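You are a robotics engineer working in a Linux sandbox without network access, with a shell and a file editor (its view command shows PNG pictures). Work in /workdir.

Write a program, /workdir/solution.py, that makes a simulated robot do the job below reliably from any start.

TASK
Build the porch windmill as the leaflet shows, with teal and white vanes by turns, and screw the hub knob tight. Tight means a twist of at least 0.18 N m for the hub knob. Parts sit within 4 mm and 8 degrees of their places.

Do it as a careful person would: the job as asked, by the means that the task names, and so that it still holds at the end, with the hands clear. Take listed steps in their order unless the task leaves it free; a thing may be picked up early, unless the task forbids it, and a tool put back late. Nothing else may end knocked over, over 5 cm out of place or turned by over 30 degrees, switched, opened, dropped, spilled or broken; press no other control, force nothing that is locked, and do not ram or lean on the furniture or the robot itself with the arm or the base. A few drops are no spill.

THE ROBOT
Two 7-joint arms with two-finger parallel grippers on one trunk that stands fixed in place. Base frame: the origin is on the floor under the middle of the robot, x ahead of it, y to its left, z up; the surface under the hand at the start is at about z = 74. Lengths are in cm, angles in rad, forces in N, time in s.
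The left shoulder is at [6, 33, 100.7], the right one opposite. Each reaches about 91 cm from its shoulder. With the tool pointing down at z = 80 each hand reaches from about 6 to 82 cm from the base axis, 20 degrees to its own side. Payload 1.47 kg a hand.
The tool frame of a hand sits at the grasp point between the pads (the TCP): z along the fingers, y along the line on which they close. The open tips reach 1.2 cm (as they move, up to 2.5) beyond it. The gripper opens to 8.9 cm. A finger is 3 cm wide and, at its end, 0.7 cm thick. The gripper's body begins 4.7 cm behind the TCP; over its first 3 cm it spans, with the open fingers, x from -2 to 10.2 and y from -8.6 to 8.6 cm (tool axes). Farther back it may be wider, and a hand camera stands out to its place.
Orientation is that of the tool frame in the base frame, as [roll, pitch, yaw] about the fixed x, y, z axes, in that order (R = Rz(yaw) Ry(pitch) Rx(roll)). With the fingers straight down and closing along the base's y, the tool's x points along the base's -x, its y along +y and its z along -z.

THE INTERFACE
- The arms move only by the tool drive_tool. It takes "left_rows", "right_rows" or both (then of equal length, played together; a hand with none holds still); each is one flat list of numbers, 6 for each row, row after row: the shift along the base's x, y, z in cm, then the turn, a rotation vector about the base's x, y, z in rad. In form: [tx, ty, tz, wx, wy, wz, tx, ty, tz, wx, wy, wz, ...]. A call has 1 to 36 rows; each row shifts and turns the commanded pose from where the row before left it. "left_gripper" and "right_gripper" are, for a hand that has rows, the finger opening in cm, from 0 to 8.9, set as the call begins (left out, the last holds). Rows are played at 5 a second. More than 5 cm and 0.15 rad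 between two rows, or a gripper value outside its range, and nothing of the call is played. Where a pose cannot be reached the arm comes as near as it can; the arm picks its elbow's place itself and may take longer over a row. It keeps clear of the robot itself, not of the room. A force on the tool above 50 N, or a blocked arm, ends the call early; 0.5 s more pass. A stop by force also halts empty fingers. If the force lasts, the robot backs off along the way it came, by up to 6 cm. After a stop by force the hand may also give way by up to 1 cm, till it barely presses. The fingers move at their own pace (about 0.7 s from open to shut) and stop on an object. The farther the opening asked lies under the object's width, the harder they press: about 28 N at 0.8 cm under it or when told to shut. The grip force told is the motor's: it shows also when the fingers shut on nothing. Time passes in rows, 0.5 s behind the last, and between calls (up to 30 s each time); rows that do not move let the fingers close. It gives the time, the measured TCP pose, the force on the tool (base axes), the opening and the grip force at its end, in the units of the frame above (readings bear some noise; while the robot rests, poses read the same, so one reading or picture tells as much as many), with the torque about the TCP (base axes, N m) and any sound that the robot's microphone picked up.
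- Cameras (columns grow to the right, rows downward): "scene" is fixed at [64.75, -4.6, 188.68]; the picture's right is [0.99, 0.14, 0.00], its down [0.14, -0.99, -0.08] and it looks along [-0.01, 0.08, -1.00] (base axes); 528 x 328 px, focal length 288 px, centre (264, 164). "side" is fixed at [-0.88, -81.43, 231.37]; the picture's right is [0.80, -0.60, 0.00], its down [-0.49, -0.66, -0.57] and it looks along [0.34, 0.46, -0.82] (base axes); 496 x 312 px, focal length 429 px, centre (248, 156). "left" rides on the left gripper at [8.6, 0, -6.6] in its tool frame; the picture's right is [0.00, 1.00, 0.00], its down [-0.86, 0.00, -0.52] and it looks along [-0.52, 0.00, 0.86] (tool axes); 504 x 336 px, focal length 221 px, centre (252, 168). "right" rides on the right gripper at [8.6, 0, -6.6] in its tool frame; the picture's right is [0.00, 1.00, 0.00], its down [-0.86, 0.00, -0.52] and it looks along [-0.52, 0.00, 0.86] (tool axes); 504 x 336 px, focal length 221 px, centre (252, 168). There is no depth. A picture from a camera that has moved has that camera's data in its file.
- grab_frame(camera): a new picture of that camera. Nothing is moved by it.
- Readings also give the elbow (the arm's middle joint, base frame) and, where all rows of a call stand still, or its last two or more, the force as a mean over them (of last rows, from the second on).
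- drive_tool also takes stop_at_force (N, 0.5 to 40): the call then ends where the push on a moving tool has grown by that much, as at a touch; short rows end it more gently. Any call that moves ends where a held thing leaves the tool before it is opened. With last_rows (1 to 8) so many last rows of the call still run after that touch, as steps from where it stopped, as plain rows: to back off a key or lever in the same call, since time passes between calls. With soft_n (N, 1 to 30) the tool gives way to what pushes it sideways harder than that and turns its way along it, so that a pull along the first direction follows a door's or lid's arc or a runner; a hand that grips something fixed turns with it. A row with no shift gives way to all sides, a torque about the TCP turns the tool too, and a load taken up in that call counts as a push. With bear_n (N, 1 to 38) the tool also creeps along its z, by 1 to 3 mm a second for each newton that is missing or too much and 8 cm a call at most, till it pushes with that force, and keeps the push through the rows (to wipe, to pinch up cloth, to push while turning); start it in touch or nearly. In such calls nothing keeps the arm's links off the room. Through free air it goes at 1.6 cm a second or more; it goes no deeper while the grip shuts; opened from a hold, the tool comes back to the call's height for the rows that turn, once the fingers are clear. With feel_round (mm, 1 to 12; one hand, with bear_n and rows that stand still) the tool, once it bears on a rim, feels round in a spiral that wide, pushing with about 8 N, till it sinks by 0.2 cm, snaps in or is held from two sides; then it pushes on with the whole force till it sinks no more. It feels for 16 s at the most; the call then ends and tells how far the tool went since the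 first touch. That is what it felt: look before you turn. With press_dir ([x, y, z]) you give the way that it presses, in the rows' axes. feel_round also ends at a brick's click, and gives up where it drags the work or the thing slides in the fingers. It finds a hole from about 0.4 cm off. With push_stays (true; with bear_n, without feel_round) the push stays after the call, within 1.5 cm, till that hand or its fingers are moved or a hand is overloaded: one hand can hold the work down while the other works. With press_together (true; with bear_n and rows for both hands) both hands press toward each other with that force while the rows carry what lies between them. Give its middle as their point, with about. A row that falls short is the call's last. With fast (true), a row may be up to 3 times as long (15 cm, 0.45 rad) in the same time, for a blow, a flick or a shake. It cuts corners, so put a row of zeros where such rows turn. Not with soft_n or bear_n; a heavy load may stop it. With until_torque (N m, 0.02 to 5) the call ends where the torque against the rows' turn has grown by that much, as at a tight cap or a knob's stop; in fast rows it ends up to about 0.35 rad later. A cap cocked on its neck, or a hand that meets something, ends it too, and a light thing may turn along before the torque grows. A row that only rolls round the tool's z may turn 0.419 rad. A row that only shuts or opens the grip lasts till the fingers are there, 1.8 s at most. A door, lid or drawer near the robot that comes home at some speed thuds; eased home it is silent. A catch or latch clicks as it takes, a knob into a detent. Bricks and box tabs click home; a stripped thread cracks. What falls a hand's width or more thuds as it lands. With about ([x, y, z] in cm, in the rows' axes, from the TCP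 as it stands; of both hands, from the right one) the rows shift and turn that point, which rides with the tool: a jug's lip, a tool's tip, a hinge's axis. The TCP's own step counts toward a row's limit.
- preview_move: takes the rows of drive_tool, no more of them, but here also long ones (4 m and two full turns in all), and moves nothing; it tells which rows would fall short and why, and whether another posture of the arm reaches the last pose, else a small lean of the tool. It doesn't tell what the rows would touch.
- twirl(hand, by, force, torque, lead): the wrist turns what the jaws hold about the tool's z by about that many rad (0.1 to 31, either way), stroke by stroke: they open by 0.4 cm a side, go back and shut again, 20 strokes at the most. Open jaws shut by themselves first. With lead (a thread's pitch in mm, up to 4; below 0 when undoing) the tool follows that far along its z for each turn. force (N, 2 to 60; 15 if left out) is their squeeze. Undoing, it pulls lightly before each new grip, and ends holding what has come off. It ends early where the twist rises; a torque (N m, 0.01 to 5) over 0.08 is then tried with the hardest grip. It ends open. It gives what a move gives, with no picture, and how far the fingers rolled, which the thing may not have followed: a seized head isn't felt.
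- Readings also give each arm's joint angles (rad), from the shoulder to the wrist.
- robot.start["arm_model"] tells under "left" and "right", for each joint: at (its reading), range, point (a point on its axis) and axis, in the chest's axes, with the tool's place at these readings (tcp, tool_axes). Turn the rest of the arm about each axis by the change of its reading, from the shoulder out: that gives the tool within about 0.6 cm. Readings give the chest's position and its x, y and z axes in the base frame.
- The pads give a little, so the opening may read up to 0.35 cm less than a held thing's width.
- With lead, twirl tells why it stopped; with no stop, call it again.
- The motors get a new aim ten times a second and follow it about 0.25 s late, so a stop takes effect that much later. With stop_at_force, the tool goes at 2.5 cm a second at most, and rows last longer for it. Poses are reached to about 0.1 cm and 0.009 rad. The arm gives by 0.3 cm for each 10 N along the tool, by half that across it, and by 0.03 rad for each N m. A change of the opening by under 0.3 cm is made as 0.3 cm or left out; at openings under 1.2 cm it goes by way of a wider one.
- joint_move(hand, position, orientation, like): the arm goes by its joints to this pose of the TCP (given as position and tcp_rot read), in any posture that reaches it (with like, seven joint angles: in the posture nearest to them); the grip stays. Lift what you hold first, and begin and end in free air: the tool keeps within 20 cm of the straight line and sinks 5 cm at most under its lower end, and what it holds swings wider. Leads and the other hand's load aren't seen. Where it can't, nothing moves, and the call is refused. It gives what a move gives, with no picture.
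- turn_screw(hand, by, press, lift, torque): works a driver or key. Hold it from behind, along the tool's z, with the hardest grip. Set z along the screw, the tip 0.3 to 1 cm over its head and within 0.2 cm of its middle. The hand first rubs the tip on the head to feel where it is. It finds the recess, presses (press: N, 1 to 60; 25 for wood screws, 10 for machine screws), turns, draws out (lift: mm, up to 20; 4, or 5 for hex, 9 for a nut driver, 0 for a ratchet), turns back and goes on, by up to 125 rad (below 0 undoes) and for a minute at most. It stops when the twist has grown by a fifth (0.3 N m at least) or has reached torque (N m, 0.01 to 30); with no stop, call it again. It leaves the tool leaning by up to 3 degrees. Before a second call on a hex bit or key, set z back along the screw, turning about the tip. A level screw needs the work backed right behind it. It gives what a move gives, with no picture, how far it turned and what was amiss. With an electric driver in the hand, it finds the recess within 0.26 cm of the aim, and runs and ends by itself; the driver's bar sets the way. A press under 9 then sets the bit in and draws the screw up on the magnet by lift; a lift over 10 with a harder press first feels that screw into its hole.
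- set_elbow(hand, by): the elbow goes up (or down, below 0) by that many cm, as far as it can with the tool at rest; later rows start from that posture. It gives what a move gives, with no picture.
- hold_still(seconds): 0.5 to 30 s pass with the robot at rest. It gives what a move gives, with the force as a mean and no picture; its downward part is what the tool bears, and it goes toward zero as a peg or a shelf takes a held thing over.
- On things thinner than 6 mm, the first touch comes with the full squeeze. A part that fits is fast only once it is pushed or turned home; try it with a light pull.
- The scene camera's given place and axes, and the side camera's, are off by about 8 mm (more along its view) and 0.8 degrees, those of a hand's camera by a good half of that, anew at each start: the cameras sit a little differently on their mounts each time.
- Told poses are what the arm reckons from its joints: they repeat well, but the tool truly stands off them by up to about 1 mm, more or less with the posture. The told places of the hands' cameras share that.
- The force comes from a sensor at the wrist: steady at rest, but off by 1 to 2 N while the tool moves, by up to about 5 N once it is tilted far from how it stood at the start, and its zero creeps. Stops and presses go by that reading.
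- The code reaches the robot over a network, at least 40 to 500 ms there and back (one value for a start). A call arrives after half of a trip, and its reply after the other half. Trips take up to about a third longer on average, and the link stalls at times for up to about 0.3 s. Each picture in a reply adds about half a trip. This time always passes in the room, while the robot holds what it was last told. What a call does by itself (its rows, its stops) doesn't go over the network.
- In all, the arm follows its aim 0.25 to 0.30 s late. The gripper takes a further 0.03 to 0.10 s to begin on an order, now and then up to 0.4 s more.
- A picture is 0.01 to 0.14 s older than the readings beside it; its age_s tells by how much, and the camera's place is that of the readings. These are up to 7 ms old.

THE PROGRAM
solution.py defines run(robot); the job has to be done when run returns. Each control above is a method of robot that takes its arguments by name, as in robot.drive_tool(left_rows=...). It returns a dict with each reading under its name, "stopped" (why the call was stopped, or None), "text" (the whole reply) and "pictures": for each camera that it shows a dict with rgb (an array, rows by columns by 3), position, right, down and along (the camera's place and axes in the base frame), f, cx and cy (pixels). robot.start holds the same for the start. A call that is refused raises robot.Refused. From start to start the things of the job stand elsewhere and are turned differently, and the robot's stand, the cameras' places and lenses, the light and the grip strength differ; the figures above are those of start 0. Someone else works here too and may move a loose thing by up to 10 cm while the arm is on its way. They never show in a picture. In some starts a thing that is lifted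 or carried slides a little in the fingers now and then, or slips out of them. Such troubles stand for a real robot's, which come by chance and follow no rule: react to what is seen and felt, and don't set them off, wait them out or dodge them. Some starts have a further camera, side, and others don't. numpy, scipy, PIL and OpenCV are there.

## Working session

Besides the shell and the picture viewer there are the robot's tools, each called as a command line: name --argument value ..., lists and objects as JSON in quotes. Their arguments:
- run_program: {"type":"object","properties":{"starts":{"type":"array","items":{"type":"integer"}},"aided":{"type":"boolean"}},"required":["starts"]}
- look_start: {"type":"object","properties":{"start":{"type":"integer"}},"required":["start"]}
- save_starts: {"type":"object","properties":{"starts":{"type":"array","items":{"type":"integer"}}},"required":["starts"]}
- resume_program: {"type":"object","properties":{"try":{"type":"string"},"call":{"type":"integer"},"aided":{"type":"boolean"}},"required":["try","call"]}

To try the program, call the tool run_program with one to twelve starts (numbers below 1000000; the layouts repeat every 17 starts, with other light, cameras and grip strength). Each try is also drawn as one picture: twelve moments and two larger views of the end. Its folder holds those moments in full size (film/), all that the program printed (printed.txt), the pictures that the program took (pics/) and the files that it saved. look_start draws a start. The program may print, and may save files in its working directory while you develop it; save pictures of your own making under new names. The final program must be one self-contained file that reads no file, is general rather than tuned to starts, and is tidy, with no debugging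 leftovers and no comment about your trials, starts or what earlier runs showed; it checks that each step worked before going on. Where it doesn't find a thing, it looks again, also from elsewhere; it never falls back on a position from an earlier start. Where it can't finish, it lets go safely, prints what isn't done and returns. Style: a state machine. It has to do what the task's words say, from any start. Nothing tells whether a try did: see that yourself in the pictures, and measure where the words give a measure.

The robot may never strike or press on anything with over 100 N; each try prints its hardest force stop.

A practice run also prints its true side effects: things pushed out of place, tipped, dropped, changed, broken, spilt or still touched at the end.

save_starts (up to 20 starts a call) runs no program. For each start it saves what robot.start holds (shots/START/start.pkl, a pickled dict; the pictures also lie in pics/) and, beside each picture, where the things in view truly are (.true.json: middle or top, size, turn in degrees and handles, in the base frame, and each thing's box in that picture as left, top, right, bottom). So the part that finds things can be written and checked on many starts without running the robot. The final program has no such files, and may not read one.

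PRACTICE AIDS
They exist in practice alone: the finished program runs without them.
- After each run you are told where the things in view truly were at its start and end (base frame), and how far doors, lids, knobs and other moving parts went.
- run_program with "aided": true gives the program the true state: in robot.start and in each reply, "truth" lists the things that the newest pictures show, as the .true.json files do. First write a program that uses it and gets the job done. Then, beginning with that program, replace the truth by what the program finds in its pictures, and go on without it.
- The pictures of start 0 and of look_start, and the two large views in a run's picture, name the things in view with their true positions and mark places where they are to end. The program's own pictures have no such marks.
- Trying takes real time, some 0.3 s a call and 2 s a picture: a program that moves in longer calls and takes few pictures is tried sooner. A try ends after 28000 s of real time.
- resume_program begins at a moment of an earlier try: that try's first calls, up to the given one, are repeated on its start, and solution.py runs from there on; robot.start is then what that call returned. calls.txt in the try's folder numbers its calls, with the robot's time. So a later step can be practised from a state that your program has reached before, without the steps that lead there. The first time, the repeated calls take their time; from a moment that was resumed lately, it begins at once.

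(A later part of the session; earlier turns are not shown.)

```bash
cd /workdir && cat dev/f_find.py dev/x_dev.py dev/lg.sh dev/ed.py dev/mock.py dev/env.py dev/t_see.py
```

```text
# ---------------------------------------------------------------- finding things

CELL, MAP_CORNER, MAP_SIZE = 0.25, np.array([22.0, -84.0]), (328, 672)
FLAT = 1.5, 1.5, 0.05, 0.01, 0.01, 0.5
BACK_PLAY = 0.8, 0.8, 0.08, 0.001, 0.001, 0.1
VANE_PLAY, STUD_PLAY = (0.04, 0.04, 0.03, 0.02, 0.015, 0.035), (0.04, 0.04, 0.03, 0.004, 0.004, 0.1)


def cells_of(points):
    return (np.asarray(points)[..., :2] - MAP_CORNER) / CELL


def map_at(image, points):
    cells = np.clip(np.rint(cells_of(points)).astype(int), 0, np.array(MAP_SIZE) - 1)
    return image[cells[..., 1], cells[..., 0]]


def paint(image, loops, value):
    cv2.fillPoly(image, [np.rint(16 * loop).astype(np.int32) for loop in loops], float(value), shift=4)


def grown(mask, by):
    size = 2 * round(by / CELL) + 1
    return cv2.dilate(mask, cv2.getStructuringElement(cv2.MORPH_ELLIPSE, (size, size)))


def from_above(views, colour, level):
    """A map of where the pictures show this colour at this height, and of where they show anything."""
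    plane = np.array([[CELL, 0, MAP_CORNER[0]], [0, CELL, MAP_CORNER[1]], [0, 0, level], [0, 0, 1]])
    sums = 0.0
    for view in views:
        lens = np.array([[view.focal, 0, view.centre[0], 0], [0, view.focal, view.centre[1], 0], [0, 0, 1, 0]])
        layers = np.dstack([view.share(colour) * view.weights, view.weights])
        sums = sums + cv2.warpPerspective(layers, lens @ inverse(view.pose) @ plane, MAP_SIZE,
                                          flags=cv2.INTER_LINEAR | cv2.WARP_INVERSE_MAP)
    return sums[..., 0] / (sums[..., 1] + 1e-9), sums[..., 1] > 0


class Kind:
    """A sort of part: its shape and colour, the turn after which it repeats, and the tilts it can rest in."""

    def __init__(self, name, shape, colour, period, middle, tilts=()):
        self.name, self.shape, self.colour, self.period = name, shape, colour, period
        self.middle = np.array(middle, float)
        self.size = np.linalg.norm(shape.corners - self.middle, axis=1).max()
        self.tilts = [turn(tilt) for tilt in tilts]
        self.loosely = 1.5, 1.5, 0.05 * self.size, 0.2, 0.2, 0.5

    def templates(self):
        """For each yaw, a filter that is high where the part's colour fills its outline and stops there."""
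        half = round((self.size + 1.2) / CELL)
        templates = []
        for yaw in np.arange(0, max(self.period, 0.1) - 0.01, math.radians(9)):
            inside = np.zeros((2 * half + 1,) * 2, np.float32)
            for stuff, loops in self.shape.tops:
                if stuff != BEECH:
                    paint(inside, [spun((loop - self.middle)[:, :2], yaw) / CELL + half for loop in loops], 1)
            around = grown(inside, 1.0) - grown(inside, 0.25)
            templates.append((yaw, inside / inside.sum() - around / around.sum()))
        return templates

    def sightings(self, views, ground_level, least=0.45, most=8):
        """The likeness, place and yaw of what looks most like this part in the pictures."""
        level = ground_level + self.middle[2]
        mask, seen = from_above(views, self.colour, level)
        left, top, width, height = cv2.boundingRect(seen.astype(np.uint8))
        mask = mask[top:top + height, left:left + width]
        scores = np.array([cv2.filter2D(mask, -1, kernel, borderType=cv2.BORDER_CONSTANT) for _, kernel in self.templates])
        best, which = scores.max(0), scores.argmax(0)
        for _ in range(most):
            _, score, _, (column, row) = cv2.minMaxLoc(best)
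            if score < least:
                return
            spot = MAP_CORNER + CELL * np.array([left + column, top + row])
            yield score, np.r_[spot, level], self.templates[which[row, column]][0]
            cv2.circle(best, (column, row), round(3.0 / CELL), 0.0, -1)

    def match(self, pose, views, screens=()):
        return np.mean([agreement(self.shape, pose, views, screens, colour) for colour in (None, self.colour)])

    def fit(self, guess, views, screens=(), reach=6):
        """Fit first to the colour's outline, which is hard to mistake, then to the exact edges."""
        rough = fit_pose(self.shape, guess, views, (reach, 0.7 * reach, 3, 3), screens, self.colour)
        return fit_pose(self.shape, guess, views, (2, 2, 2), screens, start=rough)


ROLLS = [angle * X for angle in (-0.4, 0.4, -0.7, 0.7, 2.8)]
SIDES = [angle * heading(k * EIGHTH) for angle in (0.97, 1.55) for k in range(8)]
SLOPES = [0.3 * heading(2 * k * EIGHTH) for k in range(4)]
BACK = Kind("back", back_shape(), "wood", EIGHTH, (0, 0, 1.0))
TEAL = Kind("teal vane", vane_shape(), "teal", 2 * math.pi, (7.9, 0, 1.55), ROLLS)
WHITE = Kind("white vane", TEAL.shape, "pale", 2 * math.pi, TEAL.middle, ROLLS)
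HOOP = Kind("hoop", hoop_shape(), "dark", EIGHTH, (0, 0, 1.1), SLOPES + [math.pi * X])
DISC = Kind("disc", disc_shape(), "pale", 0.0, (0, 0, 0.9), SLOPES)
STAR = Kind("star", star_shape(), "red", 0.4 * math.pi, (0, 0, 0.8), SLOPES)
KNOB = Kind("knob", knob_shape(), "dark", 0.0, (0, 0, 1.3), SIDES + [math.pi * X])
VANES = TEAL, WHITE
KINDS = *VANES, HOOP, DISC, STAR, KNOB
SEAT_HEIGHTS = {HOOP: HUB_TOP, DISC: 5.0, STAR: 6.0, KNOB: STUD_TOP - 0.1}


class Part:
    def __init__(self, kind, pose, match=0.0):
        self.kind, self.pose, self.match = kind, pose, match

    @property
    def middle(self):
        return carry(self.pose, self.kind.middle)

    @property
    def screen(self):
        return self.kind.shape, self.pose

    def coincides(self, other):
        return self.kind.colour == other.kind.colour and np.linalg.norm((self.middle - other.middle)[:2]) < 2.5

    def emboss(self, heights):
        """Raise a map of heights to this part's top."""
        for _, loops in self.kind.shape.tops:
            loops = [carry(self.pose, loop) for loop in loops]
            face = np.zeros_like(heights)
            paint(face, [cells_of(loop) for loop in loops], loops[0][:, 2].max())
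            np.maximum(heights, face, out=heights)


def resting(kind, spot, rotation, floor, eye):
    """The pose of a part that is seen toward a spot from the eye and lies on a map of heights."""
    pose = frame(rotation, spot - rotation @ kind.middle)
    corners = carry(pose, kind.shape.corners)
    rise = np.max(map_at(floor, corners) - corners[:, 2])
    return shifted(pose, rise * (eye - spot) / (eye - spot)[2])


def identify(kind, spot, yaw, views, floors):
    """The pose in which a part of this kind, resting at this spot, best explains the pictures."""
    views = sorted(views, key=lambda view: -view.sample(view.weights, spot + 2.5 * raised(arc(1, count=8), 0)).mean())[:2]
    best = None
    for tilt, spread in [(np.eye(3), FLAT)] + [(tilt, kind.loosely) for tilt in [np.eye(3), *kind.tilts]]:
        poses = [resting(kind, spot, turn(yaw * Z) @ tilt, floor, views[0].pose[:3, 3]) for floor in floors]
        for pose in poses[:1] + [pose for pose in poses[1:] if pose[2, 3] > poses[0][2, 3] + 0.5]:
            pose = kind.fit(Guess(pose, spread, frame(None, carry(pose, kind.middle))), views)
            match = kind.match(pose, views) - (0.0 if spread is FLAT else 0.04 + 0.02 * tilt_of(pose))
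            if best is None or match > best.match:
                best = Part(kind, pose, match)
            if best.match > 0.88:
                return best
    return best


def refine(part, views, floors):
    """A part's pose and its match, measured anew with a further picture."""
    kind, views = part.kind, views[-3:]
    pose = kind.fit(Guess(part.pose, kind.loosely, frame(None, part.middle)), views, reach=8)
    fresh = identify(kind, carry(pose, kind.middle), yaw_of(pose), views, floors)
    match = kind.match(pose, views) - 0.04 - 0.02 * tilt_of(pose)
    return (pose, match) if match > fresh.match else (fresh.pose, fresh.match)


def stands_still(pose, view):
    """Whether a picture shows the bare back at this pose, as nearly as the arms know their places."""
    seen = fit_pose(BACK.shape, Guess(pose, (0.1, 0.1, 0.1, 0.001, 0.001, 0.005)), [view], (3, 2, 2))
    return alike(pose, seen, 0.3) and agreement(BACK.shape, seen, [view]) > 0.6


def fit_assembly(expected, fitted, view, screens):
    """Fit the back and the parts on it together, each part within its play; gives the back's pose and the match."""
    def edges(reach, coloured):
        parts = [Part(BACK, back)] + [Part(part.kind, back @ pose) for part, pose in zip(fitted, poses)]
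        return [(part.pose, *view.edge_offsets(part.kind.shape, part.pose, reach,
                                               [other.screen for other in parts if other is not part] + screens,
                                               part.kind.colour if coloured else None)) for part in parts]

    back, poses = expected, [part.pose for part in fitted]
    stiffness = np.concatenate([BACK_PLAY] + [VANE_PLAY if part.kind in VANES else STUD_PLAY for part in fitted]) ** -2
    for reach, coloured in ((12, True), (8, True), (5, True), (3, True), (3, False), (2, False), (2, False)):
        found, blocks = edges(reach, coloured), []
        for index, (pose, points, slopes, _, _) in enumerate(found):
            blocks.append(np.zeros((len(points), len(stiffness))))
            blocks[-1][:, :6] = twist_rows(back, points, slopes)
            blocks[-1][:, 6 * index:6 * index + 6] = twist_rows(pose, points, slopes)
        offsets, strengths = (np.concatenate([row[k] for row in found]) for k in (3, 4))
        pull = [twist_between(back, expected)] + [twist_between(pose, part.pose) for part, pose in zip(fitted, poses)]
        twists = robust_step(np.concatenate(blocks), offsets, strengths, reach, stiffness, np.concatenate(pull)).reshape(-1, 6)
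        back, poses = twisted(back, twists[0]), [twisted(pose, twist) for pose, twist in zip(poses, twists[1:])]
    return flat_pose(back[:3, 3], yaw_of(back)), share_on_edges(edges(2, False), 0.8)


def locate_near(kind, seat, view, screens):
    """The pose and match of a part that was let go over its seat: home, or hanging above it."""
    best = None
    for lift, spread in [(0.0, (0.1, 0.1, 0.06, 0.015, 0.015, 0.06))] + [(lift, kind.loosely) for lift in (0.0, 0.9, 2.0, 3.4)]:
        pose = kind.fit(Guess(shifted(seat, lift * Z), spread), [view], screens, 8)
        match = kind.match(pose, [view], screens) - (0.05 if spread is kind.loosely else 0.0)
        if best is None or match > best[1]:
            best = pose, match
        if best[1] > 0.8:
            break
    return best


def in_place(kind, miss, lenience=1.0):
    """Whether a part that is off its seat by this twist counts as seated."""
    turned = abs(wrap(miss[5], kind.period)) if kind.period else 0.0
    errors = np.array([np.linalg.norm(miss[:2]), miss[2], np.linalg.norm(miss[3:5]), turned])
    return bool(np.all(errors < lenience * np.array([0.3, 0.25, 0.08, 0.09])))


import pickle, os, time, traceback
np.set_printoptions(precision=2, suppress=True, linewidth=250)
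DEV = dict(out=None, n=0, log=[], spy=None)
TRUE_NAMES = {'teal vane': 'windmill vane', 'white vane': 'windmill vane', 'hoop': 'spoked hoop', 'disc': 'hub disc', 'star': 'barn star', 'knob': 'hub knob', 'back': 'windmill back'}
def note(*a):
    a = [round(float(x), 2) if isinstance(x, (float, np.floating)) else x for x in a]
    if DEV['out'] is None: DEV['out'] = open('out.txt', 'w')
    print(*a, file=DEV['out']); DEV['out'].flush()
def tw(a, b):
    t = twist_between(a, b); return np.r_[t[:3], np.degrees(t[3:])]
def keep(table):
    DEV['table'] = dict(ground=table.ground.astype(np.float16), clutter=table.clutter.astype(np.float16), bare=table.bare, heights=table.heights().astype(np.float16))
def draw(view, kind, pose):
    e = DEV['log'][view.index]; e.setdefault('fits', []).append((kind.name, pose)); e['correction'] = view.camera.correction; e['gains'] = view.camera.gains
    note('   #%d' % view.index)
def truth(hand, kind):
    if not DEV['spy'].start.get('truth'): return ''
    T = [t for t in hand.rig.robot.r.grab_frame(camera=hand.name).get('truth') or [] if t['name'] == TRUE_NAMES[kind.name]]
    if not T: return ''
    t = min(T, key=lambda t: np.linalg.norm(np.array(t['centre']) - hand.pose[:3, 3]))
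    return 'TRUE', t['centre'], t['yaw'], t['tilt']
_look = Hand.look
def look(self):
    v = _look(self); v.index = len(DEV['log']) - 1; return v
Hand.look = look
class Spy:
    def __init__(s, robot):
        s.r = robot; s.start = robot.start; s.Refused = robot.Refused; s.last = robot.start; s.calls = 0
    def __getattr__(s, control):
        def f(**a):
            rep = getattr(s.r, control)(**a)
            if control == 'grab_frame':
                DEV['log'].append(dict(name=str(len(DEV['log'])), cam=a['camera'], pic=rep['pictures'][a['camera']], truth=rep.get('truth'), read={k: v for k, v in s.last.items() if k not in ('pictures', 'text', 'truth', 'arm_model')}))
            else:
                s.last = rep
                extra = [l for l in rep['text'].split('\n') if not any(k in l for k in ('left_', 'right_', 'chest', 'time_s', 'joints allow', 'changed by as much', 'torque grew', 'stops so far'))]
                if extra: note('   !!', rep['time_s'], control, extra)
            return rep
        return f
_run = run
def run(robot):
    DEV['spy'] = Spy(robot); t0 = time.process_time()
    try: _run(DEV['spy'])
    except Exception: note(traceback.format_exc()); raise
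    finally:
        note('cpu', time.process_time() - t0)
        pickle.dump(DEV['log'], open('log.pkl', 'wb')); pickle.dump(DEV.get('table'), open('table.pkl', 'wb'))
#!/bin/bash
# dev/lg.sh RUN : the unusual events of each start
for d in /workdir/runs/$1_start*; do echo "--- $(basename $d)"; grep -E '!!|SETBACK|LOST|== (stage|search|press|shift|ease|give_up)|staged|not there|slide|bad width|^tighten|^check|way None|^pull|Traceback' $d/out.txt | cut -c1-${2:-150}; grep '^lowered' $d/out.txt | grep -vE '\] 0 ' | cut -c1-200; done
def sub(f,a,b):
    f='/workdir/dev/'+f+'.py'; s=open(f).read(); assert s.count(a)==1,(f,s.count(a),a); open(f,'w').write(s.replace(a,b))
def between(f,a,b,new):
    f='/workdir/dev/'+f+'.py'; s=open(f).read(); assert s.count(a)==1,(f,s.count(a),a); i=s.index(a); j=s.index(b,i+1) if b else len(s); open(f,'w').write(s[:i]+new+s[j:])
exec(open('/workdir/dev/env.py').read())
def note(*a): pass
def tw(a,b):
    t=twist_between(a,b); return np.r_[t[:3],np.degrees(t[3:])]
def keep(t): pass
def draw(*a): pass
class Fake:
    def __init__(s,start): s.start=start
def rebuilt(run,layout):
    """Builder with the table made from a run's survey pictures."""
    B=Builder(Fake(pickle.load(open(f'/workdir/shots/{layout}/start.pkl','rb')))); L=load(run); n=2*len(SURVEY_SPOTS)
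    V,cams=views_of(L[:n+2],{h.name:h.camera for h in B.hands})
    for h in cams: find_fingers([v for v in V[:n] if v.hand==h])
    _,spot,yaw=next(BACK.sightings(V[:n],75.0,0.2,1))
    back=calibrate(V[:n],BACK.shape,flat_pose([*spot[:2],75.0],wrap(yaw,EIGHTH))); back=calibrate(V,BACK.shape,back)
    B.table=Table(V[:n],flat_pose(back[:3,3],wrap(yaw_of(back),EIGHTH))); B.V=V; B.L=L
    return B
def place_hand(B,hand,pose):
    j=hand.kinematics.postures(pose)[0]; r=B.rig.readings=dict(B.rig.readings)
    r[hand.name+'_joint angles']=j; r[hand.name+'_position']=pose[:3,3]; r[hand.name+'_tcp_rot']=Rotation.from_matrix(pose[:3,:3]).as_euler('xyz'); hand.aim=pose
def rpy(p): return np.r_[p[:3,3],np.degrees(Rotation.from_matrix(p[:3,:3]).as_euler('xyz'))].round(1)
import sys,pickle,glob,time,os
sys.path.insert(0,'/workdir/dev')
for _f in sorted(glob.glob('/workdir/dev/[a-k]_*.py')): exec(compile(open(_f).read(),_f,'exec'))
from vw import *
np.set_printoptions(precision=3,suppress=True,linewidth=200)
def views_of(L,cams=None):
    cams=cams or {'left':Camera(),'right':Camera()}; out=[]
    for e in L:
        if e['cam'] in cams:
            v=View(e['pic'],cams[e['cam']],e['read'][e['cam']+'_opening'],np.array(e['read'][e['cam']+'_position'])); v.name=e['name']; v.hand=e['cam']; out.append(v)
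    return out,cams
def truth_of(L):
    T={}
    for e in L:
        for t in e['truth'] or []:
            if not any(k[0]==t['name'] and np.linalg.norm(np.array(k[1])-t['centre'])<1 for k in T): T[(t['name'],tuple(t['centre']))]=t
    return list(T.values())
def overlay(v,things,sc=3,crop=True,**k):
    im=cv2.resize(np.clip(255*(v.rgb/255)**.7,0,255).astype(np.uint8),None,fx=sc,fy=sc,interpolation=cv2.INTER_CUBIC); U=[]
    for shape,pose in things:
        P,g,o,w=v.edge_offsets(shape,pose,2,**k); uv=v.project(P); U.append(uv)
        for a,b,ww in zip(uv,o,w): cv2.circle(im,tuple(int(x) for x in ((a+.5)*sc-.5)*16),14,(255,255,0) if ww>.2 and abs(b)<.8 else (255,0,255),-1,cv2.LINE_AA,4)
    U=np.concatenate(U)
    if not crop or not len(U): return im
    lo=np.maximum(U.min(0)-12,0).astype(int)*sc; hi=(U.max(0)+12).astype(int)*sc
    return im[lo[1]:hi[1],lo[0]:hi[0]]
KN={k.name:k for k in (BACK,*KINDS)}
def logged(L,i):
    e=L[i]; c=Camera(); j=min((j for j in range(len(L)) if L[j]['cam']==e['cam'] and 'correction' in L[j]),key=lambda j:abs(i-j))
    c.correction=L[j]['correction']; c.gains=L[j]['gains']
    return View(e['pic'],c,e['read'][e['cam']+'_opening'],np.array(e['read'][e['cam']+'_position']))
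def crop(v,p,r,sc,things=(),gamma=.5,**k):
    im=cv2.resize(np.clip(255*(v.rgb/255)**gamma,0,255).astype(np.uint8),None,fx=sc,fy=sc,interpolation=cv2.INTER_CUBIC)
    for shape,pose in things:
        P,g,o,w=v.edge_offsets(shape,pose,2,**k)
        for a,b,ww in zip(v.project(P),o,w): cv2.circle(im,tuple(int(x) for x in ((a+.5)*sc-.5)*16),16,(255,255,0) if ww>.2 and abs(b)<.8 else (255,0,255),-1,cv2.LINE_AA,4)
    u=v.project(p); im=cv2.copyMakeBorder(im,r*sc,r*sc,r*sc,r*sc,cv2.BORDER_CONSTANT); u=(np.clip(u,0,v.size-1)*sc).astype(int)
    return im[u[1]:u[1]+2*r*sc,u[0]:u[0]+2*r*sc]
exec(open('/workdir/dev/env.py').read())
L=load(sys.argv[1]); ims=[]
for i in eval(sys.argv[2]):
    v=logged(L,i); ims.append(overlay(v,[(KN[k].shape,p) for k,p in L[i].get('fits',[])[-1:]],int(sys.argv[4]) if len(sys.argv)>4 else 2,crop=False) if L[i].get('fits') else cv2.resize(v.rgb.astype(np.uint8),None,fx=2,fy=2))
sheet(ims,[str(i) for i in eval(sys.argv[2])],int(sys.argv[3]),'/workdir/tmp/a.png',1.0)
```

```bash
cd /workdir && for s in 47 49 50; do echo "--- $s"; grep -E '^lowered' runs/019_start$s/out.txt | cut -c1-60,100-260; done; grep -E '^drift' runs/019_start50/out.txt; ls runs
```

```text
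--- 47
lowered above 1.78 end 1.12 [-0.1  0.1  0.5] stopped in row anged by as much off [-0.18  0.23  1.81  0.3   0.56 -0.05] 0 teal vane left
lowered above 1.70 end 1.14 [ 0.2  0.1 -0.6] stopped in row anged by as much off [-0.11  0.08  1.71 -0.12  0.17 -0.1 ] 1 teal vane left
lowered above 1.66 end 1.14 [ 0.1  0.  -0.3] stopped in row anged by as much off [-0.07  0.06  1.69 -0.08  0.02 -0.07] 2 teal vane left
lowered above 1.81 end 1.16 [ 0.4  0.5 -0.1] stopped in row anged by as much off [-0.02  0.22  1.82  0.08 -0.2  -0.22] 3 teal vane left
lowered above 1.78 end 1.17 [-0.4  0.  -0.1] stopped in row anged by as much off [-0.1   0.11  1.79  0.16 -0.14 -0.21] 4 teal vane left
lowered above 1.18 end 1.16 [-0.2  0.3 -0.2]  off [ 0.04  0. left
lowered above 1.02 end 1.06 [-0.1  0.4  0.1]  off [ 0.    0. right
lowered above 1.10 end 1.06 [ 0.   0.1 -0.3]  off [ 0.06  0. right
lowered above 1.71 end 1.16 [-0.8  0.   0.2] stopped in row hanged by as muc off [ 0.08 -0.05  1.7   0.   -0.02 -0.03] 0 teal vane right
lowered above 1.65 end 1.16 [-0.1  0.3 -0.4] stopped in row hanged by as muc off [ 0.02 -0.03  1.66  0.01  0.03  0.05] 1 teal vane right
lowered above 1.16 end 1.16 [-0.9  1.1 -0.4]  off [ 0.04 -0. right
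lowered above 1.06 end 1.04 [ 0.   0.2 -0.4]  off [-0.05 -0.e right
lowered above 1.08 end 1.10 [-0.2 -0.4 -0.3]  off [-0.02  0.e left
lowered above 1.09 end 1.02 [ 0.4  0.  -0.4]  off [-0.02 -0.e right
lowered above 1.15 end 1.17 [ 0.  -0.3 -0.3]  off [ 0.07 -0.e right
lowered above -0.01 end 0.05 [-0.3  0.1 -0.8]  off [ 0.    0ht
lowered above 0.18 end 0.05 [-0.2 -0.7 -0.3]  off [ 0.1   0.t
lowered above 0.07 end 0.05 [-0.1  0.1 -0.3]  off [-0.03  0.t
lowered above -0.20 end -0.35 [-0.5  1.   2.4]  off [-0.17 -ght
--- 49
lowered above 1.59 end 1.09 [-0.5  0.6 -0.3] stopped in row anged by as much off [ 0.05 -0.06  1.58  0.01  0.    0.03] 0 teal vane left
lowered above 1.63 end 1.09 [-0.5  0.7  0. ] stopped in row anged by as much off [ 0.01 -0.04  1.63  0.04  0.02  0.05] 1 teal vane left
lowered above 1.69 end 1.08 [-0.7  0.7  0.3] stopped in row anged by as much off [ 0.04 -0.1   1.7   0.06  0.05  0.04] 2 teal vane left
lowered above 1.55 end 1.09 [-0.7  0.2 -0.4] stopped in row anged by as much off [ 0.09 -0.05  1.62  0.01  0.08  0.09] 3 teal vane left
lowered above 1.63 end 1.09 [-0.2  0.2 -0.1] stopped in row anged by as much off [-0.03 -0.08  1.61 -0.01  0.07  0.15] 4 teal vane left
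lowered above 1.82 end 1.09 [-0.6  0.4  0.5] stopped in row anged by as much off [ 0.17 -0.13  1.82 -0.07  0.02 -0.25] 5 teal vane left
lowered above 1.13 end 1.09 [-0.7  0.   0.1]  off [-0.    0. left
lowered above 1.09 end 1.08 [-0.6  0.2 -0.2]  off [-0.04  0. left
lowered above 1.04 end 1.13 [-0.5  0.5 -0.3]  off [-0.05 -0. left
lowered above 1.05 end 1.11 [-0.1  0.5 -0.2]  off [ 0.08 -0. left
lowered above 1.58 end 1.13 [-0.2 -0.1 -0.5] stopped in row hanged by as muc off [ 0.01  0.    1.65  0.    0.18 -0.14] 0 white vane right
lowered above 1.15 end 1.14 [-0.2  0.1 -0.5]  off [0.02 0.02t
lowered above 1.00 end 1.06 [ 0.2  0.1 -0.6]  off [ 0.07 -0.e right
lowered above 1.11 end 1.13 [-0.9  0.6 -0.2]  off [-0.    0.e left
lowered above 1.08 end 1.02 [-0.4  0.1  0. ]  off [ 0.07 -0.e left
lowered above 0.03 end 0.05 [0.5 0.1 0. ]  off [-0.02  0.01 
lowered above 1.01 end 0.05 [ 0.4 -0.2  0.2] stopped in row changed by as mu off [ 0.06  0.03  0.98  0.07  0.15 -0.29] 0 disc right
lowered above 0.03 end 0.05 [ 0.3  0.  -0.4]  off [-0.05 -0.t
lowered above -0.09 end -0.35 [-1.2 -1.4  3.8]  off [-0.03 -ght
--- 50
lowered above 1.60 end 1.04 [0.1 0.5 0.7] stopped in row 9 (ed by as much off [ 0.1  -0.01  1.63  0.11  0.19 -0.01] 0 teal vane left
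lowered above 1.64 end 1.06 [0.1 0.3 0.1] stopped in row 9 (ed by as much off [ 0.08  0.03  1.64  0.32  0.37 -0.18] 1 teal vane left
lowered above 1.64 end 1.10 [0.  0.6 0.6] stopped in row 9 (ed by as much off [ 0.08 -0.03  1.63  0.21  0.03  0.2 ] 2 teal vane left
lowered above 1.66 end 1.13 [-0.2  0.3  1.5] stopped in row anged by as much off [ 0.11  0.02  1.66 -0.1  -0.01  0.14] 3 teal vane left
lowered above 1.22 end 1.14 [0.1 0.1 0.6]  off [ 0.02 -0.   ft
lowered above 1.05 end 1.04 [0.2 0.1 0.5]  off [ 0.03 -0.02 ft
lowered above 1.31 end 1.16 [ 0.7 -0.1  0.4]  off [ 0.06 -0. left
lowered above 1.05 end 1.07 [0.3 0.2 0.3]  off [-0.07 -0.   ft
lowered above 1.12 end 1.09 [ 0.1  0.3 -0.1]  off [-0.02  0.e right
lowered above 1.16 end 1.10 [0.3 0.7 0.6]  off [-0.01  0.02 eft
lowered above 1.65 end 1.07 [0.4 0.4 0.6] stopped in row 8 (ed by as much off [ 0.02  0.1   1.64  0.03  0.11 -0.08] 0 white vane left
lowered above 1.66 end 1.06 [0.  0.7 0.8] stopped in row 8 (ed by as much off [-0.02  0.09  1.62 -0.03  0.13  0.03] 1 white vane left
lowered above 1.06 end 1.08 [0.6 0.9 1.1]  off [ 0.04 -0.01 eft
lowered above 1.86 end 1.19 [0.1 0.5 0.1] stopped in row 7 (ged by as muc off [ 0.01 -0.04  1.87 -0.07 -0.14 -0.01] 0 white vane right
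lowered above 1.76 end 1.21 [0.7 0.1 0.3] stopped in row 7 (ged by as muc off [-0.16  0.03  1.76 -0.15  0.32  0.05] 1 white vane right
lowered above 1.89 end 1.23 [0.3 0.2 0.4] stopped in row 8 (ged by as muc off [ 0.01 -0.11  1.89 -0.26 -0.15 -0.14] 2 white vane right
lowered above 1.85 end 1.25 [0.8 0.6 0.1] stopped in row 8 (ged by as muc off [ 0.    0.03  1.88  0.19 -0.09 -0.19] 3 white vane right
lowered above 1.86 end 1.25 [0.4 0.2 0.3] stopped in row 5 (ged by as muc off [-0.11 -0.02  1.87  0.17  0.02 -0.11] 4 white vane right
lowered above 1.84 end 1.25 [0.3 0.2 0.4] stopped in row 7 (ged by as muc off [ 0.06 -0.11  1.88  0.05  0.37  0.01] 5 white vane right
lowered above 1.81 end 1.26 [ 0.4  0.  -0.1] stopped in row hanged by as muc off [-0.06  0.07  1.81 -0.07 -0.03 -0.29] 6 white vane right
lowered above 1.10 end 1.06 [0.5 0.5 0.5]  off [-0.01  0.02 eft
lowered above 0.03 end 0.05 [0.1 0.  0.5]  off [ 0.02 -0.01 
lowered above 0.96 end 0.05 [0.1 0.1 0.9] stopped in row 11 nged by as mu off [-0.1   0.01  0.97  0.12  0.06 -0.18] 0 disc right
lowered above 0.05 end 0.05 [ 0.5 -0.1  0.2]  off [ 0.06  0.t
lowered above -0.04 end -0.35 [-0.2 -0.1  0.6] stopped in ro changed by as muc off [-0.04  0.02 -0.06  0.03 -0.13  0.02] 0 knob right
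drift [ 0.01 -0.03 -0.07] [0.2 0.  0.2]
drift [-0.01 -0.11 -0.03] [0.3 0.7 0.6]
drift [-0.06 -0.07 -0.2 ] [0.2 0.2 0.3]
drift [ 0.02 -0.03  0.05] [ 0.2 -0.1 -0.1]
drift [-0.09 -0.07 -0.18] [ 0.1 -0.3  0.1]
drift [-0.09 -0.05 -0.09] [0.4 0.1 0.1]
drift [-0.07 -0.02 -0.06] [ 0.3 -0.2  0.1]
drift [0. 0. 0.] [ 0.2 -0.1 -0.1]
drift [ 0.03  0.06 -0.06] [ 0.3 -0.3  0.3]
drift [0.02 0.07 0.04] [ 0.3 -0.1  0.2]
drift [-0.02 -0.01 -0.12] [ 0.2 -0.2  0.2]
drift [-0.04 -0.04  0.02] [ 0.4 -0.2  0. ]
drift [-0.03 -0.02  0.03] [0.4 0.  0. ]
002_start0
003_start0
004_start0
005_start19
005_start20
005_start24
005_start25
005_start28
005_start30
005_start32
005_start33
006_start0
007_start0
008_start0
009_start0
010_start0
011_start0
012_start0
013_start0
014_start0
015_start1
015_start2
015_start3
015_start7
016_start1
017_start1
018_start11
018_start3
018_start4
018_start7
019_start38
019_start47
019_start49
019_start50
020_start50
021_start50
022_start50
023_start38
```

```bash
cd /workdir && grep -nE '^hold|#' runs/019_start50/out.txt | head -150 | tr '\n' ';' | cut -c1-6000; cat dev/x8.py
```

```text
7:   #10;10:   #11;13:   #12;15:hold [-0.01  0.   -0.08  1.64 -0.64  0.26] [0.7  0.7  0.68 0.68 0.45 0.65] 1.33;16:   #13;19:hold [-0.03  0.    0.03 -0.1   0.38 -0.13] [0.84 0.77] 1.33;20:   #14;25:hold [-0.01  0.01  0.03 -0.05  0.61 -0.16] [0.85 0.82] 1.27;26:   #16;31:hold [-0.02  0.01  0.05  0.01  0.92 -0.1 ] [0.83 0.79] 1.27;32:   #18;37:hold [-0.01  0.    0.04 -0.11  0.56 -0.07] [0.84 0.8 ] 1.33;38:   #20;43:hold [-0.01 -0.01  0.02 -0.15  0.28  0.11] [0.83 0.79] 1.27;44:   #22;51:   #24;55:   #25;58:   #26;61:   #27;63:hold [ 0.02 -0.03 -0.05  0.11 -0.    0.2 ] [0.69 0.66 0.64 0.64 0.61 0.61] 1.27;64:   #28;67:hold [-0.    0.02  0.01  0.03  0.11 -0.11] [0.76 0.72 0.7  0.7  0.16 0.66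] 1.27;68:   #29;75:   #31;79:   #32;82:   #33;85:   #34;87:hold [ 0.01  0.07  0.07  0.06 -0.03  0.24] [0.79 0.77 0.75 0.75 0.51 0.72] 1.27;88:   #35;91:hold [ 0.01 -0.02  0.05  0.08  0.37  0.14] [0.84 0.78] 1.27;92:   #36;99:   #38;103:   #39;106:   #40;109:   #41;111:hold [-0.   -0.02 -0.03  0.15  0.15  0.2 ] [0.79 0.75 0.73 0.73 0.68 0.69] 1.27;112:   #42;115:hold [-0.   -0.01  0.04  0.09  0.36  0.04] [0.84 0.8 ] 1.27;116:   #43;123:   #45;127:   #46;130:   #47;133:   #48;135:hold [-0.01  0.03 -0.04  0.25  0.41  0.12] [0.83 0.8 ] 1.33;136:   #49;139:hold [ 0.01  0.03  0.02  0.09  0.   -0.12] [0.78 0.73 0.71 0.71 0.1  0.22] 1.27;140:   #50;147:   #52;151:   #53;154:   #54;157:   #55;159:hold [-0.01  0.03 -0.07  0.1   0.04 -0.21] [0.84 0.79] 1.33;160:   #56;163:hold [ 0.   -0.01  0.02  0.02  0.13  0.11] [0.87 0.82] 1.33;164:   #57;171:   #59;175:   #60;178:   #61;181:   #62;183:hold [-0.01  0.04 -0.06  0.08  0.21 -0.18] [0.82 0.78] 1.33;184:   #63;187:hold [ 0.    0.02 -0.01  0.03 -0.1  -0.07] [ 0.76  0.72  0.7   0.7  -0.    0.66] 1.33;188:   #64;193:hold [-0.   -0.   -0.    0.09  0.05  0.14] [ 0.77  0.73  0.71  0.71 -0.01  0.35] 1.27;194:   #66;199:hold [-0.    0.01  0.01  0.08  0.08 -0.04] [ 0.77  0.72  0.7   0.7  -0.    0.68] 1.27;200:   #68;207:   #70;211:   #71;214:   #72;217:   #73;219:hold [-0.1   0.05  0.03 -0.04 -0.27 -0.5 ] [0.49 0.41 0.19 0.39 0.03 0.14] 1.33;220:   #74;223:hold [-0.18  0.01  0.03 -0.01 -0.29 -0.12] [0.42 0.38 0.35 0.23 0.06 0.18] 1.33;224:   #75;229:hold [-0.06 -0.02  0.03 -0.03  0.15  1.09] [0.43 0.38 0.36 0.19 0.08 0.18] 1.33;230:   #77;235:hold [-0.07 -0.    0.02 -0.03  0.04 -0.1 ] [0.39 0.34 0.24 0.19 0.07 0.17] 1.27;236:   #79;241:hold [ 0.04 -0.01  0.02 -0.03  0.16  0.37] [0.41 0.36 0.23 0.22 0.07 0.19] 1.27;242:   #81;247:hold [-0.13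 -0.    0.01 -0.    0.12  0.11] [0.37 0.37 0.19 0.19 0.1  0.18] 1.33;248:   #83;253:hold [ 0.04 -0.    0.01 -0.01  0.21  0.16] [0.39 0.33 0.22 0.21 0.09 0.1 ] 1.27;254:   #85;259:hold [-0.08  0.01  0.01 -0.    0.06 -0.31] [0.39 0.36 0.21 0.23 0.07 0.08] 1.27;260:   #87;265:hold [-0.19 -0.   -0.01  0.01  0.06  0.19] [0.36 0.31 0.34 0.23 0.1  0.1 ] 1.33;266:   #89;270:hold [ 0.09 -0.03  0.01 -0.01  0.15  0.6 ] [ 0.29  0.27  0.25  0.06  0.1  -0.01] 1.27;271:   #90;279:   #92;282:   #93;285:   #94;289:   #95;292:   #96;295:   #97;297:hold [-0.    0.04  0.    0.02  0.03 -0.21] [0.82 0.77] 1.33;298:   #98;301:hold [ 0.01  0.01 -0.01 -0.08 -0.06 -0.12] [0.86 0.8 ] 1.27;302:   #99;309:   #101;316:   #103;319:   #104;322:   #105;324:hold [-0.01 -0.06 -0.04  0.11  0.07 -0.05] [0.67 0.62 0.6  0.6  0.03 0.59] 3.6;325:   #106;328:hold [ 0.    0.   -0.    0.   -0.   -0.02] [0.68 0.63 0.61 0.61 0.03 0.06] 3.6;329:   #107;336:   #109;340:   #110;343:   #111;346:   #112;348:hold [ 0.01 -0.05  0.01 -0.03  0.08  0.01] [0.72 0.67 0.65 0.65 0.09 0.62] 5.68;349:   #113;352:hold [ 0.03  0.01 -0.03  0.01  0.04  0.  ] [0.82 0.77] 5.68;353:   #114;362:   #116;366:   #117;369:   #118;372:   #119;374:hold [ 0.04 -0.08  0.01  0.04  0.04 -1.03] [0.9  0.83] 5.16;375:   #120;378:hold [-0.02  0.   -0.   -0.2   0.12  0.29] [0.93 0.89] 5.16;379:   #121;386:   #123;390:   #124;393:   #125;396:   #126;398:hold [ 0.03  0.03 -0.08  0.12 -0.18  0.49] [0.75] 2.68;399:   #127;402:hold [-0.03 -0.01  0.02  0.08 -0.1   0.11] [0.57] 2.68;403:   #128;443:   #130;445:   #130;


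def _run(robot):
    B = Builder(robot); hand = B.hands[0]
    note(hand.pose[:3, 3], hand.reading('joint angles'), B.hands[1].pose[:3, 3], B.hands[1].reading('elbow'))
    def P(x, y, z, r, p, w): return frame(Rotation.from_euler('xyz', np.radians([r, p, w])).as_matrix(), [x, y, z])
    home = hand.pose
    for g in [P(43.9, -15.3, 90.4, 180, 30, -120), P(43.9, -15.3, 90.4, 180, 30, -60), P(40, -15.3, 90.4, 180, 30, 180), P(43, 20, 90.4, 180, 30, -120), P(43, 20, 90.4, 180, 30, 0), P(43, 20, 90.4, 180, 30, 60), P(43, 20, 90.4, 180, 30, 120), P(43, 0, 90.4, 180, 30, 90), P(43, -15, 90.4, 180, 30, 120)]:
        try:
            s = hand.swing(g, g); note('ok', s, g[:3, 3], hand.reading('joint angles'), hand.kinematics.postures(g))
            hand.swing(home, home)
        except Setback as e:
            note(e, g[:3, 3], yaw_of(g), hand.kinematics.postures(g))
            try:
                via = P(52, 25, 93, 180, 0, 0); hand.swing(via, via); hand.swing(g, g); note('  via ok'); hand.swing(via, via); hand.swing(home, home)
            except Setback as e:
                note('  via', e); hand.swing(home, home)
```

```bash
cd /workdir && sed -n 208,228p runs/019_start50/out.txt | cut -c1-220 && python3 dev/t_see.py 019_start50 "[73,74,75,77]" 2
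```

```text
== select 397.6
== inspect 397.6
white vane [ 41.55 -32.46  75.63] moved [0.   0.01 0.17] match 0.86 tilt 36.95
   #71
== approach 405.8
pick right cost 1.5 open 2.9 [-2.55 -0.   -3.32  0.    0.    0.  ] change [-0.02  0.06 -0.14 -1.43 -0.79 -0.51] 0.77
   #72
== grasp 412.4
down None [-0.05 -0.02 -0.01] 0.0 0.59
   #73
== weigh_up 420.4
hold [-0.1   0.05  0.03 -0.04 -0.27 -0.5 ] [0.49 0.41 0.19 0.39 0.03 0.14] 1.33
   #74
== hover 421.4
way None
hold [-0.18  0.01  0.03 -0.01 -0.29 -0.12] [0.42 0.38 0.35 0.23 0.06 0.18] 1.33
   #75
back [0.09 0.02 0.01 0.   0.   0.08] 0.88
== lower 427.8
lowered above 1.86 end 1.19 [0.1 0.5 0.1] stopped in row 7 (right hand): the force on the tool changed by as muc off [ 0.01 -0.04  1.87 -0.07 -0.14 -0.01] 0 white vane right
== hover 434.6
```

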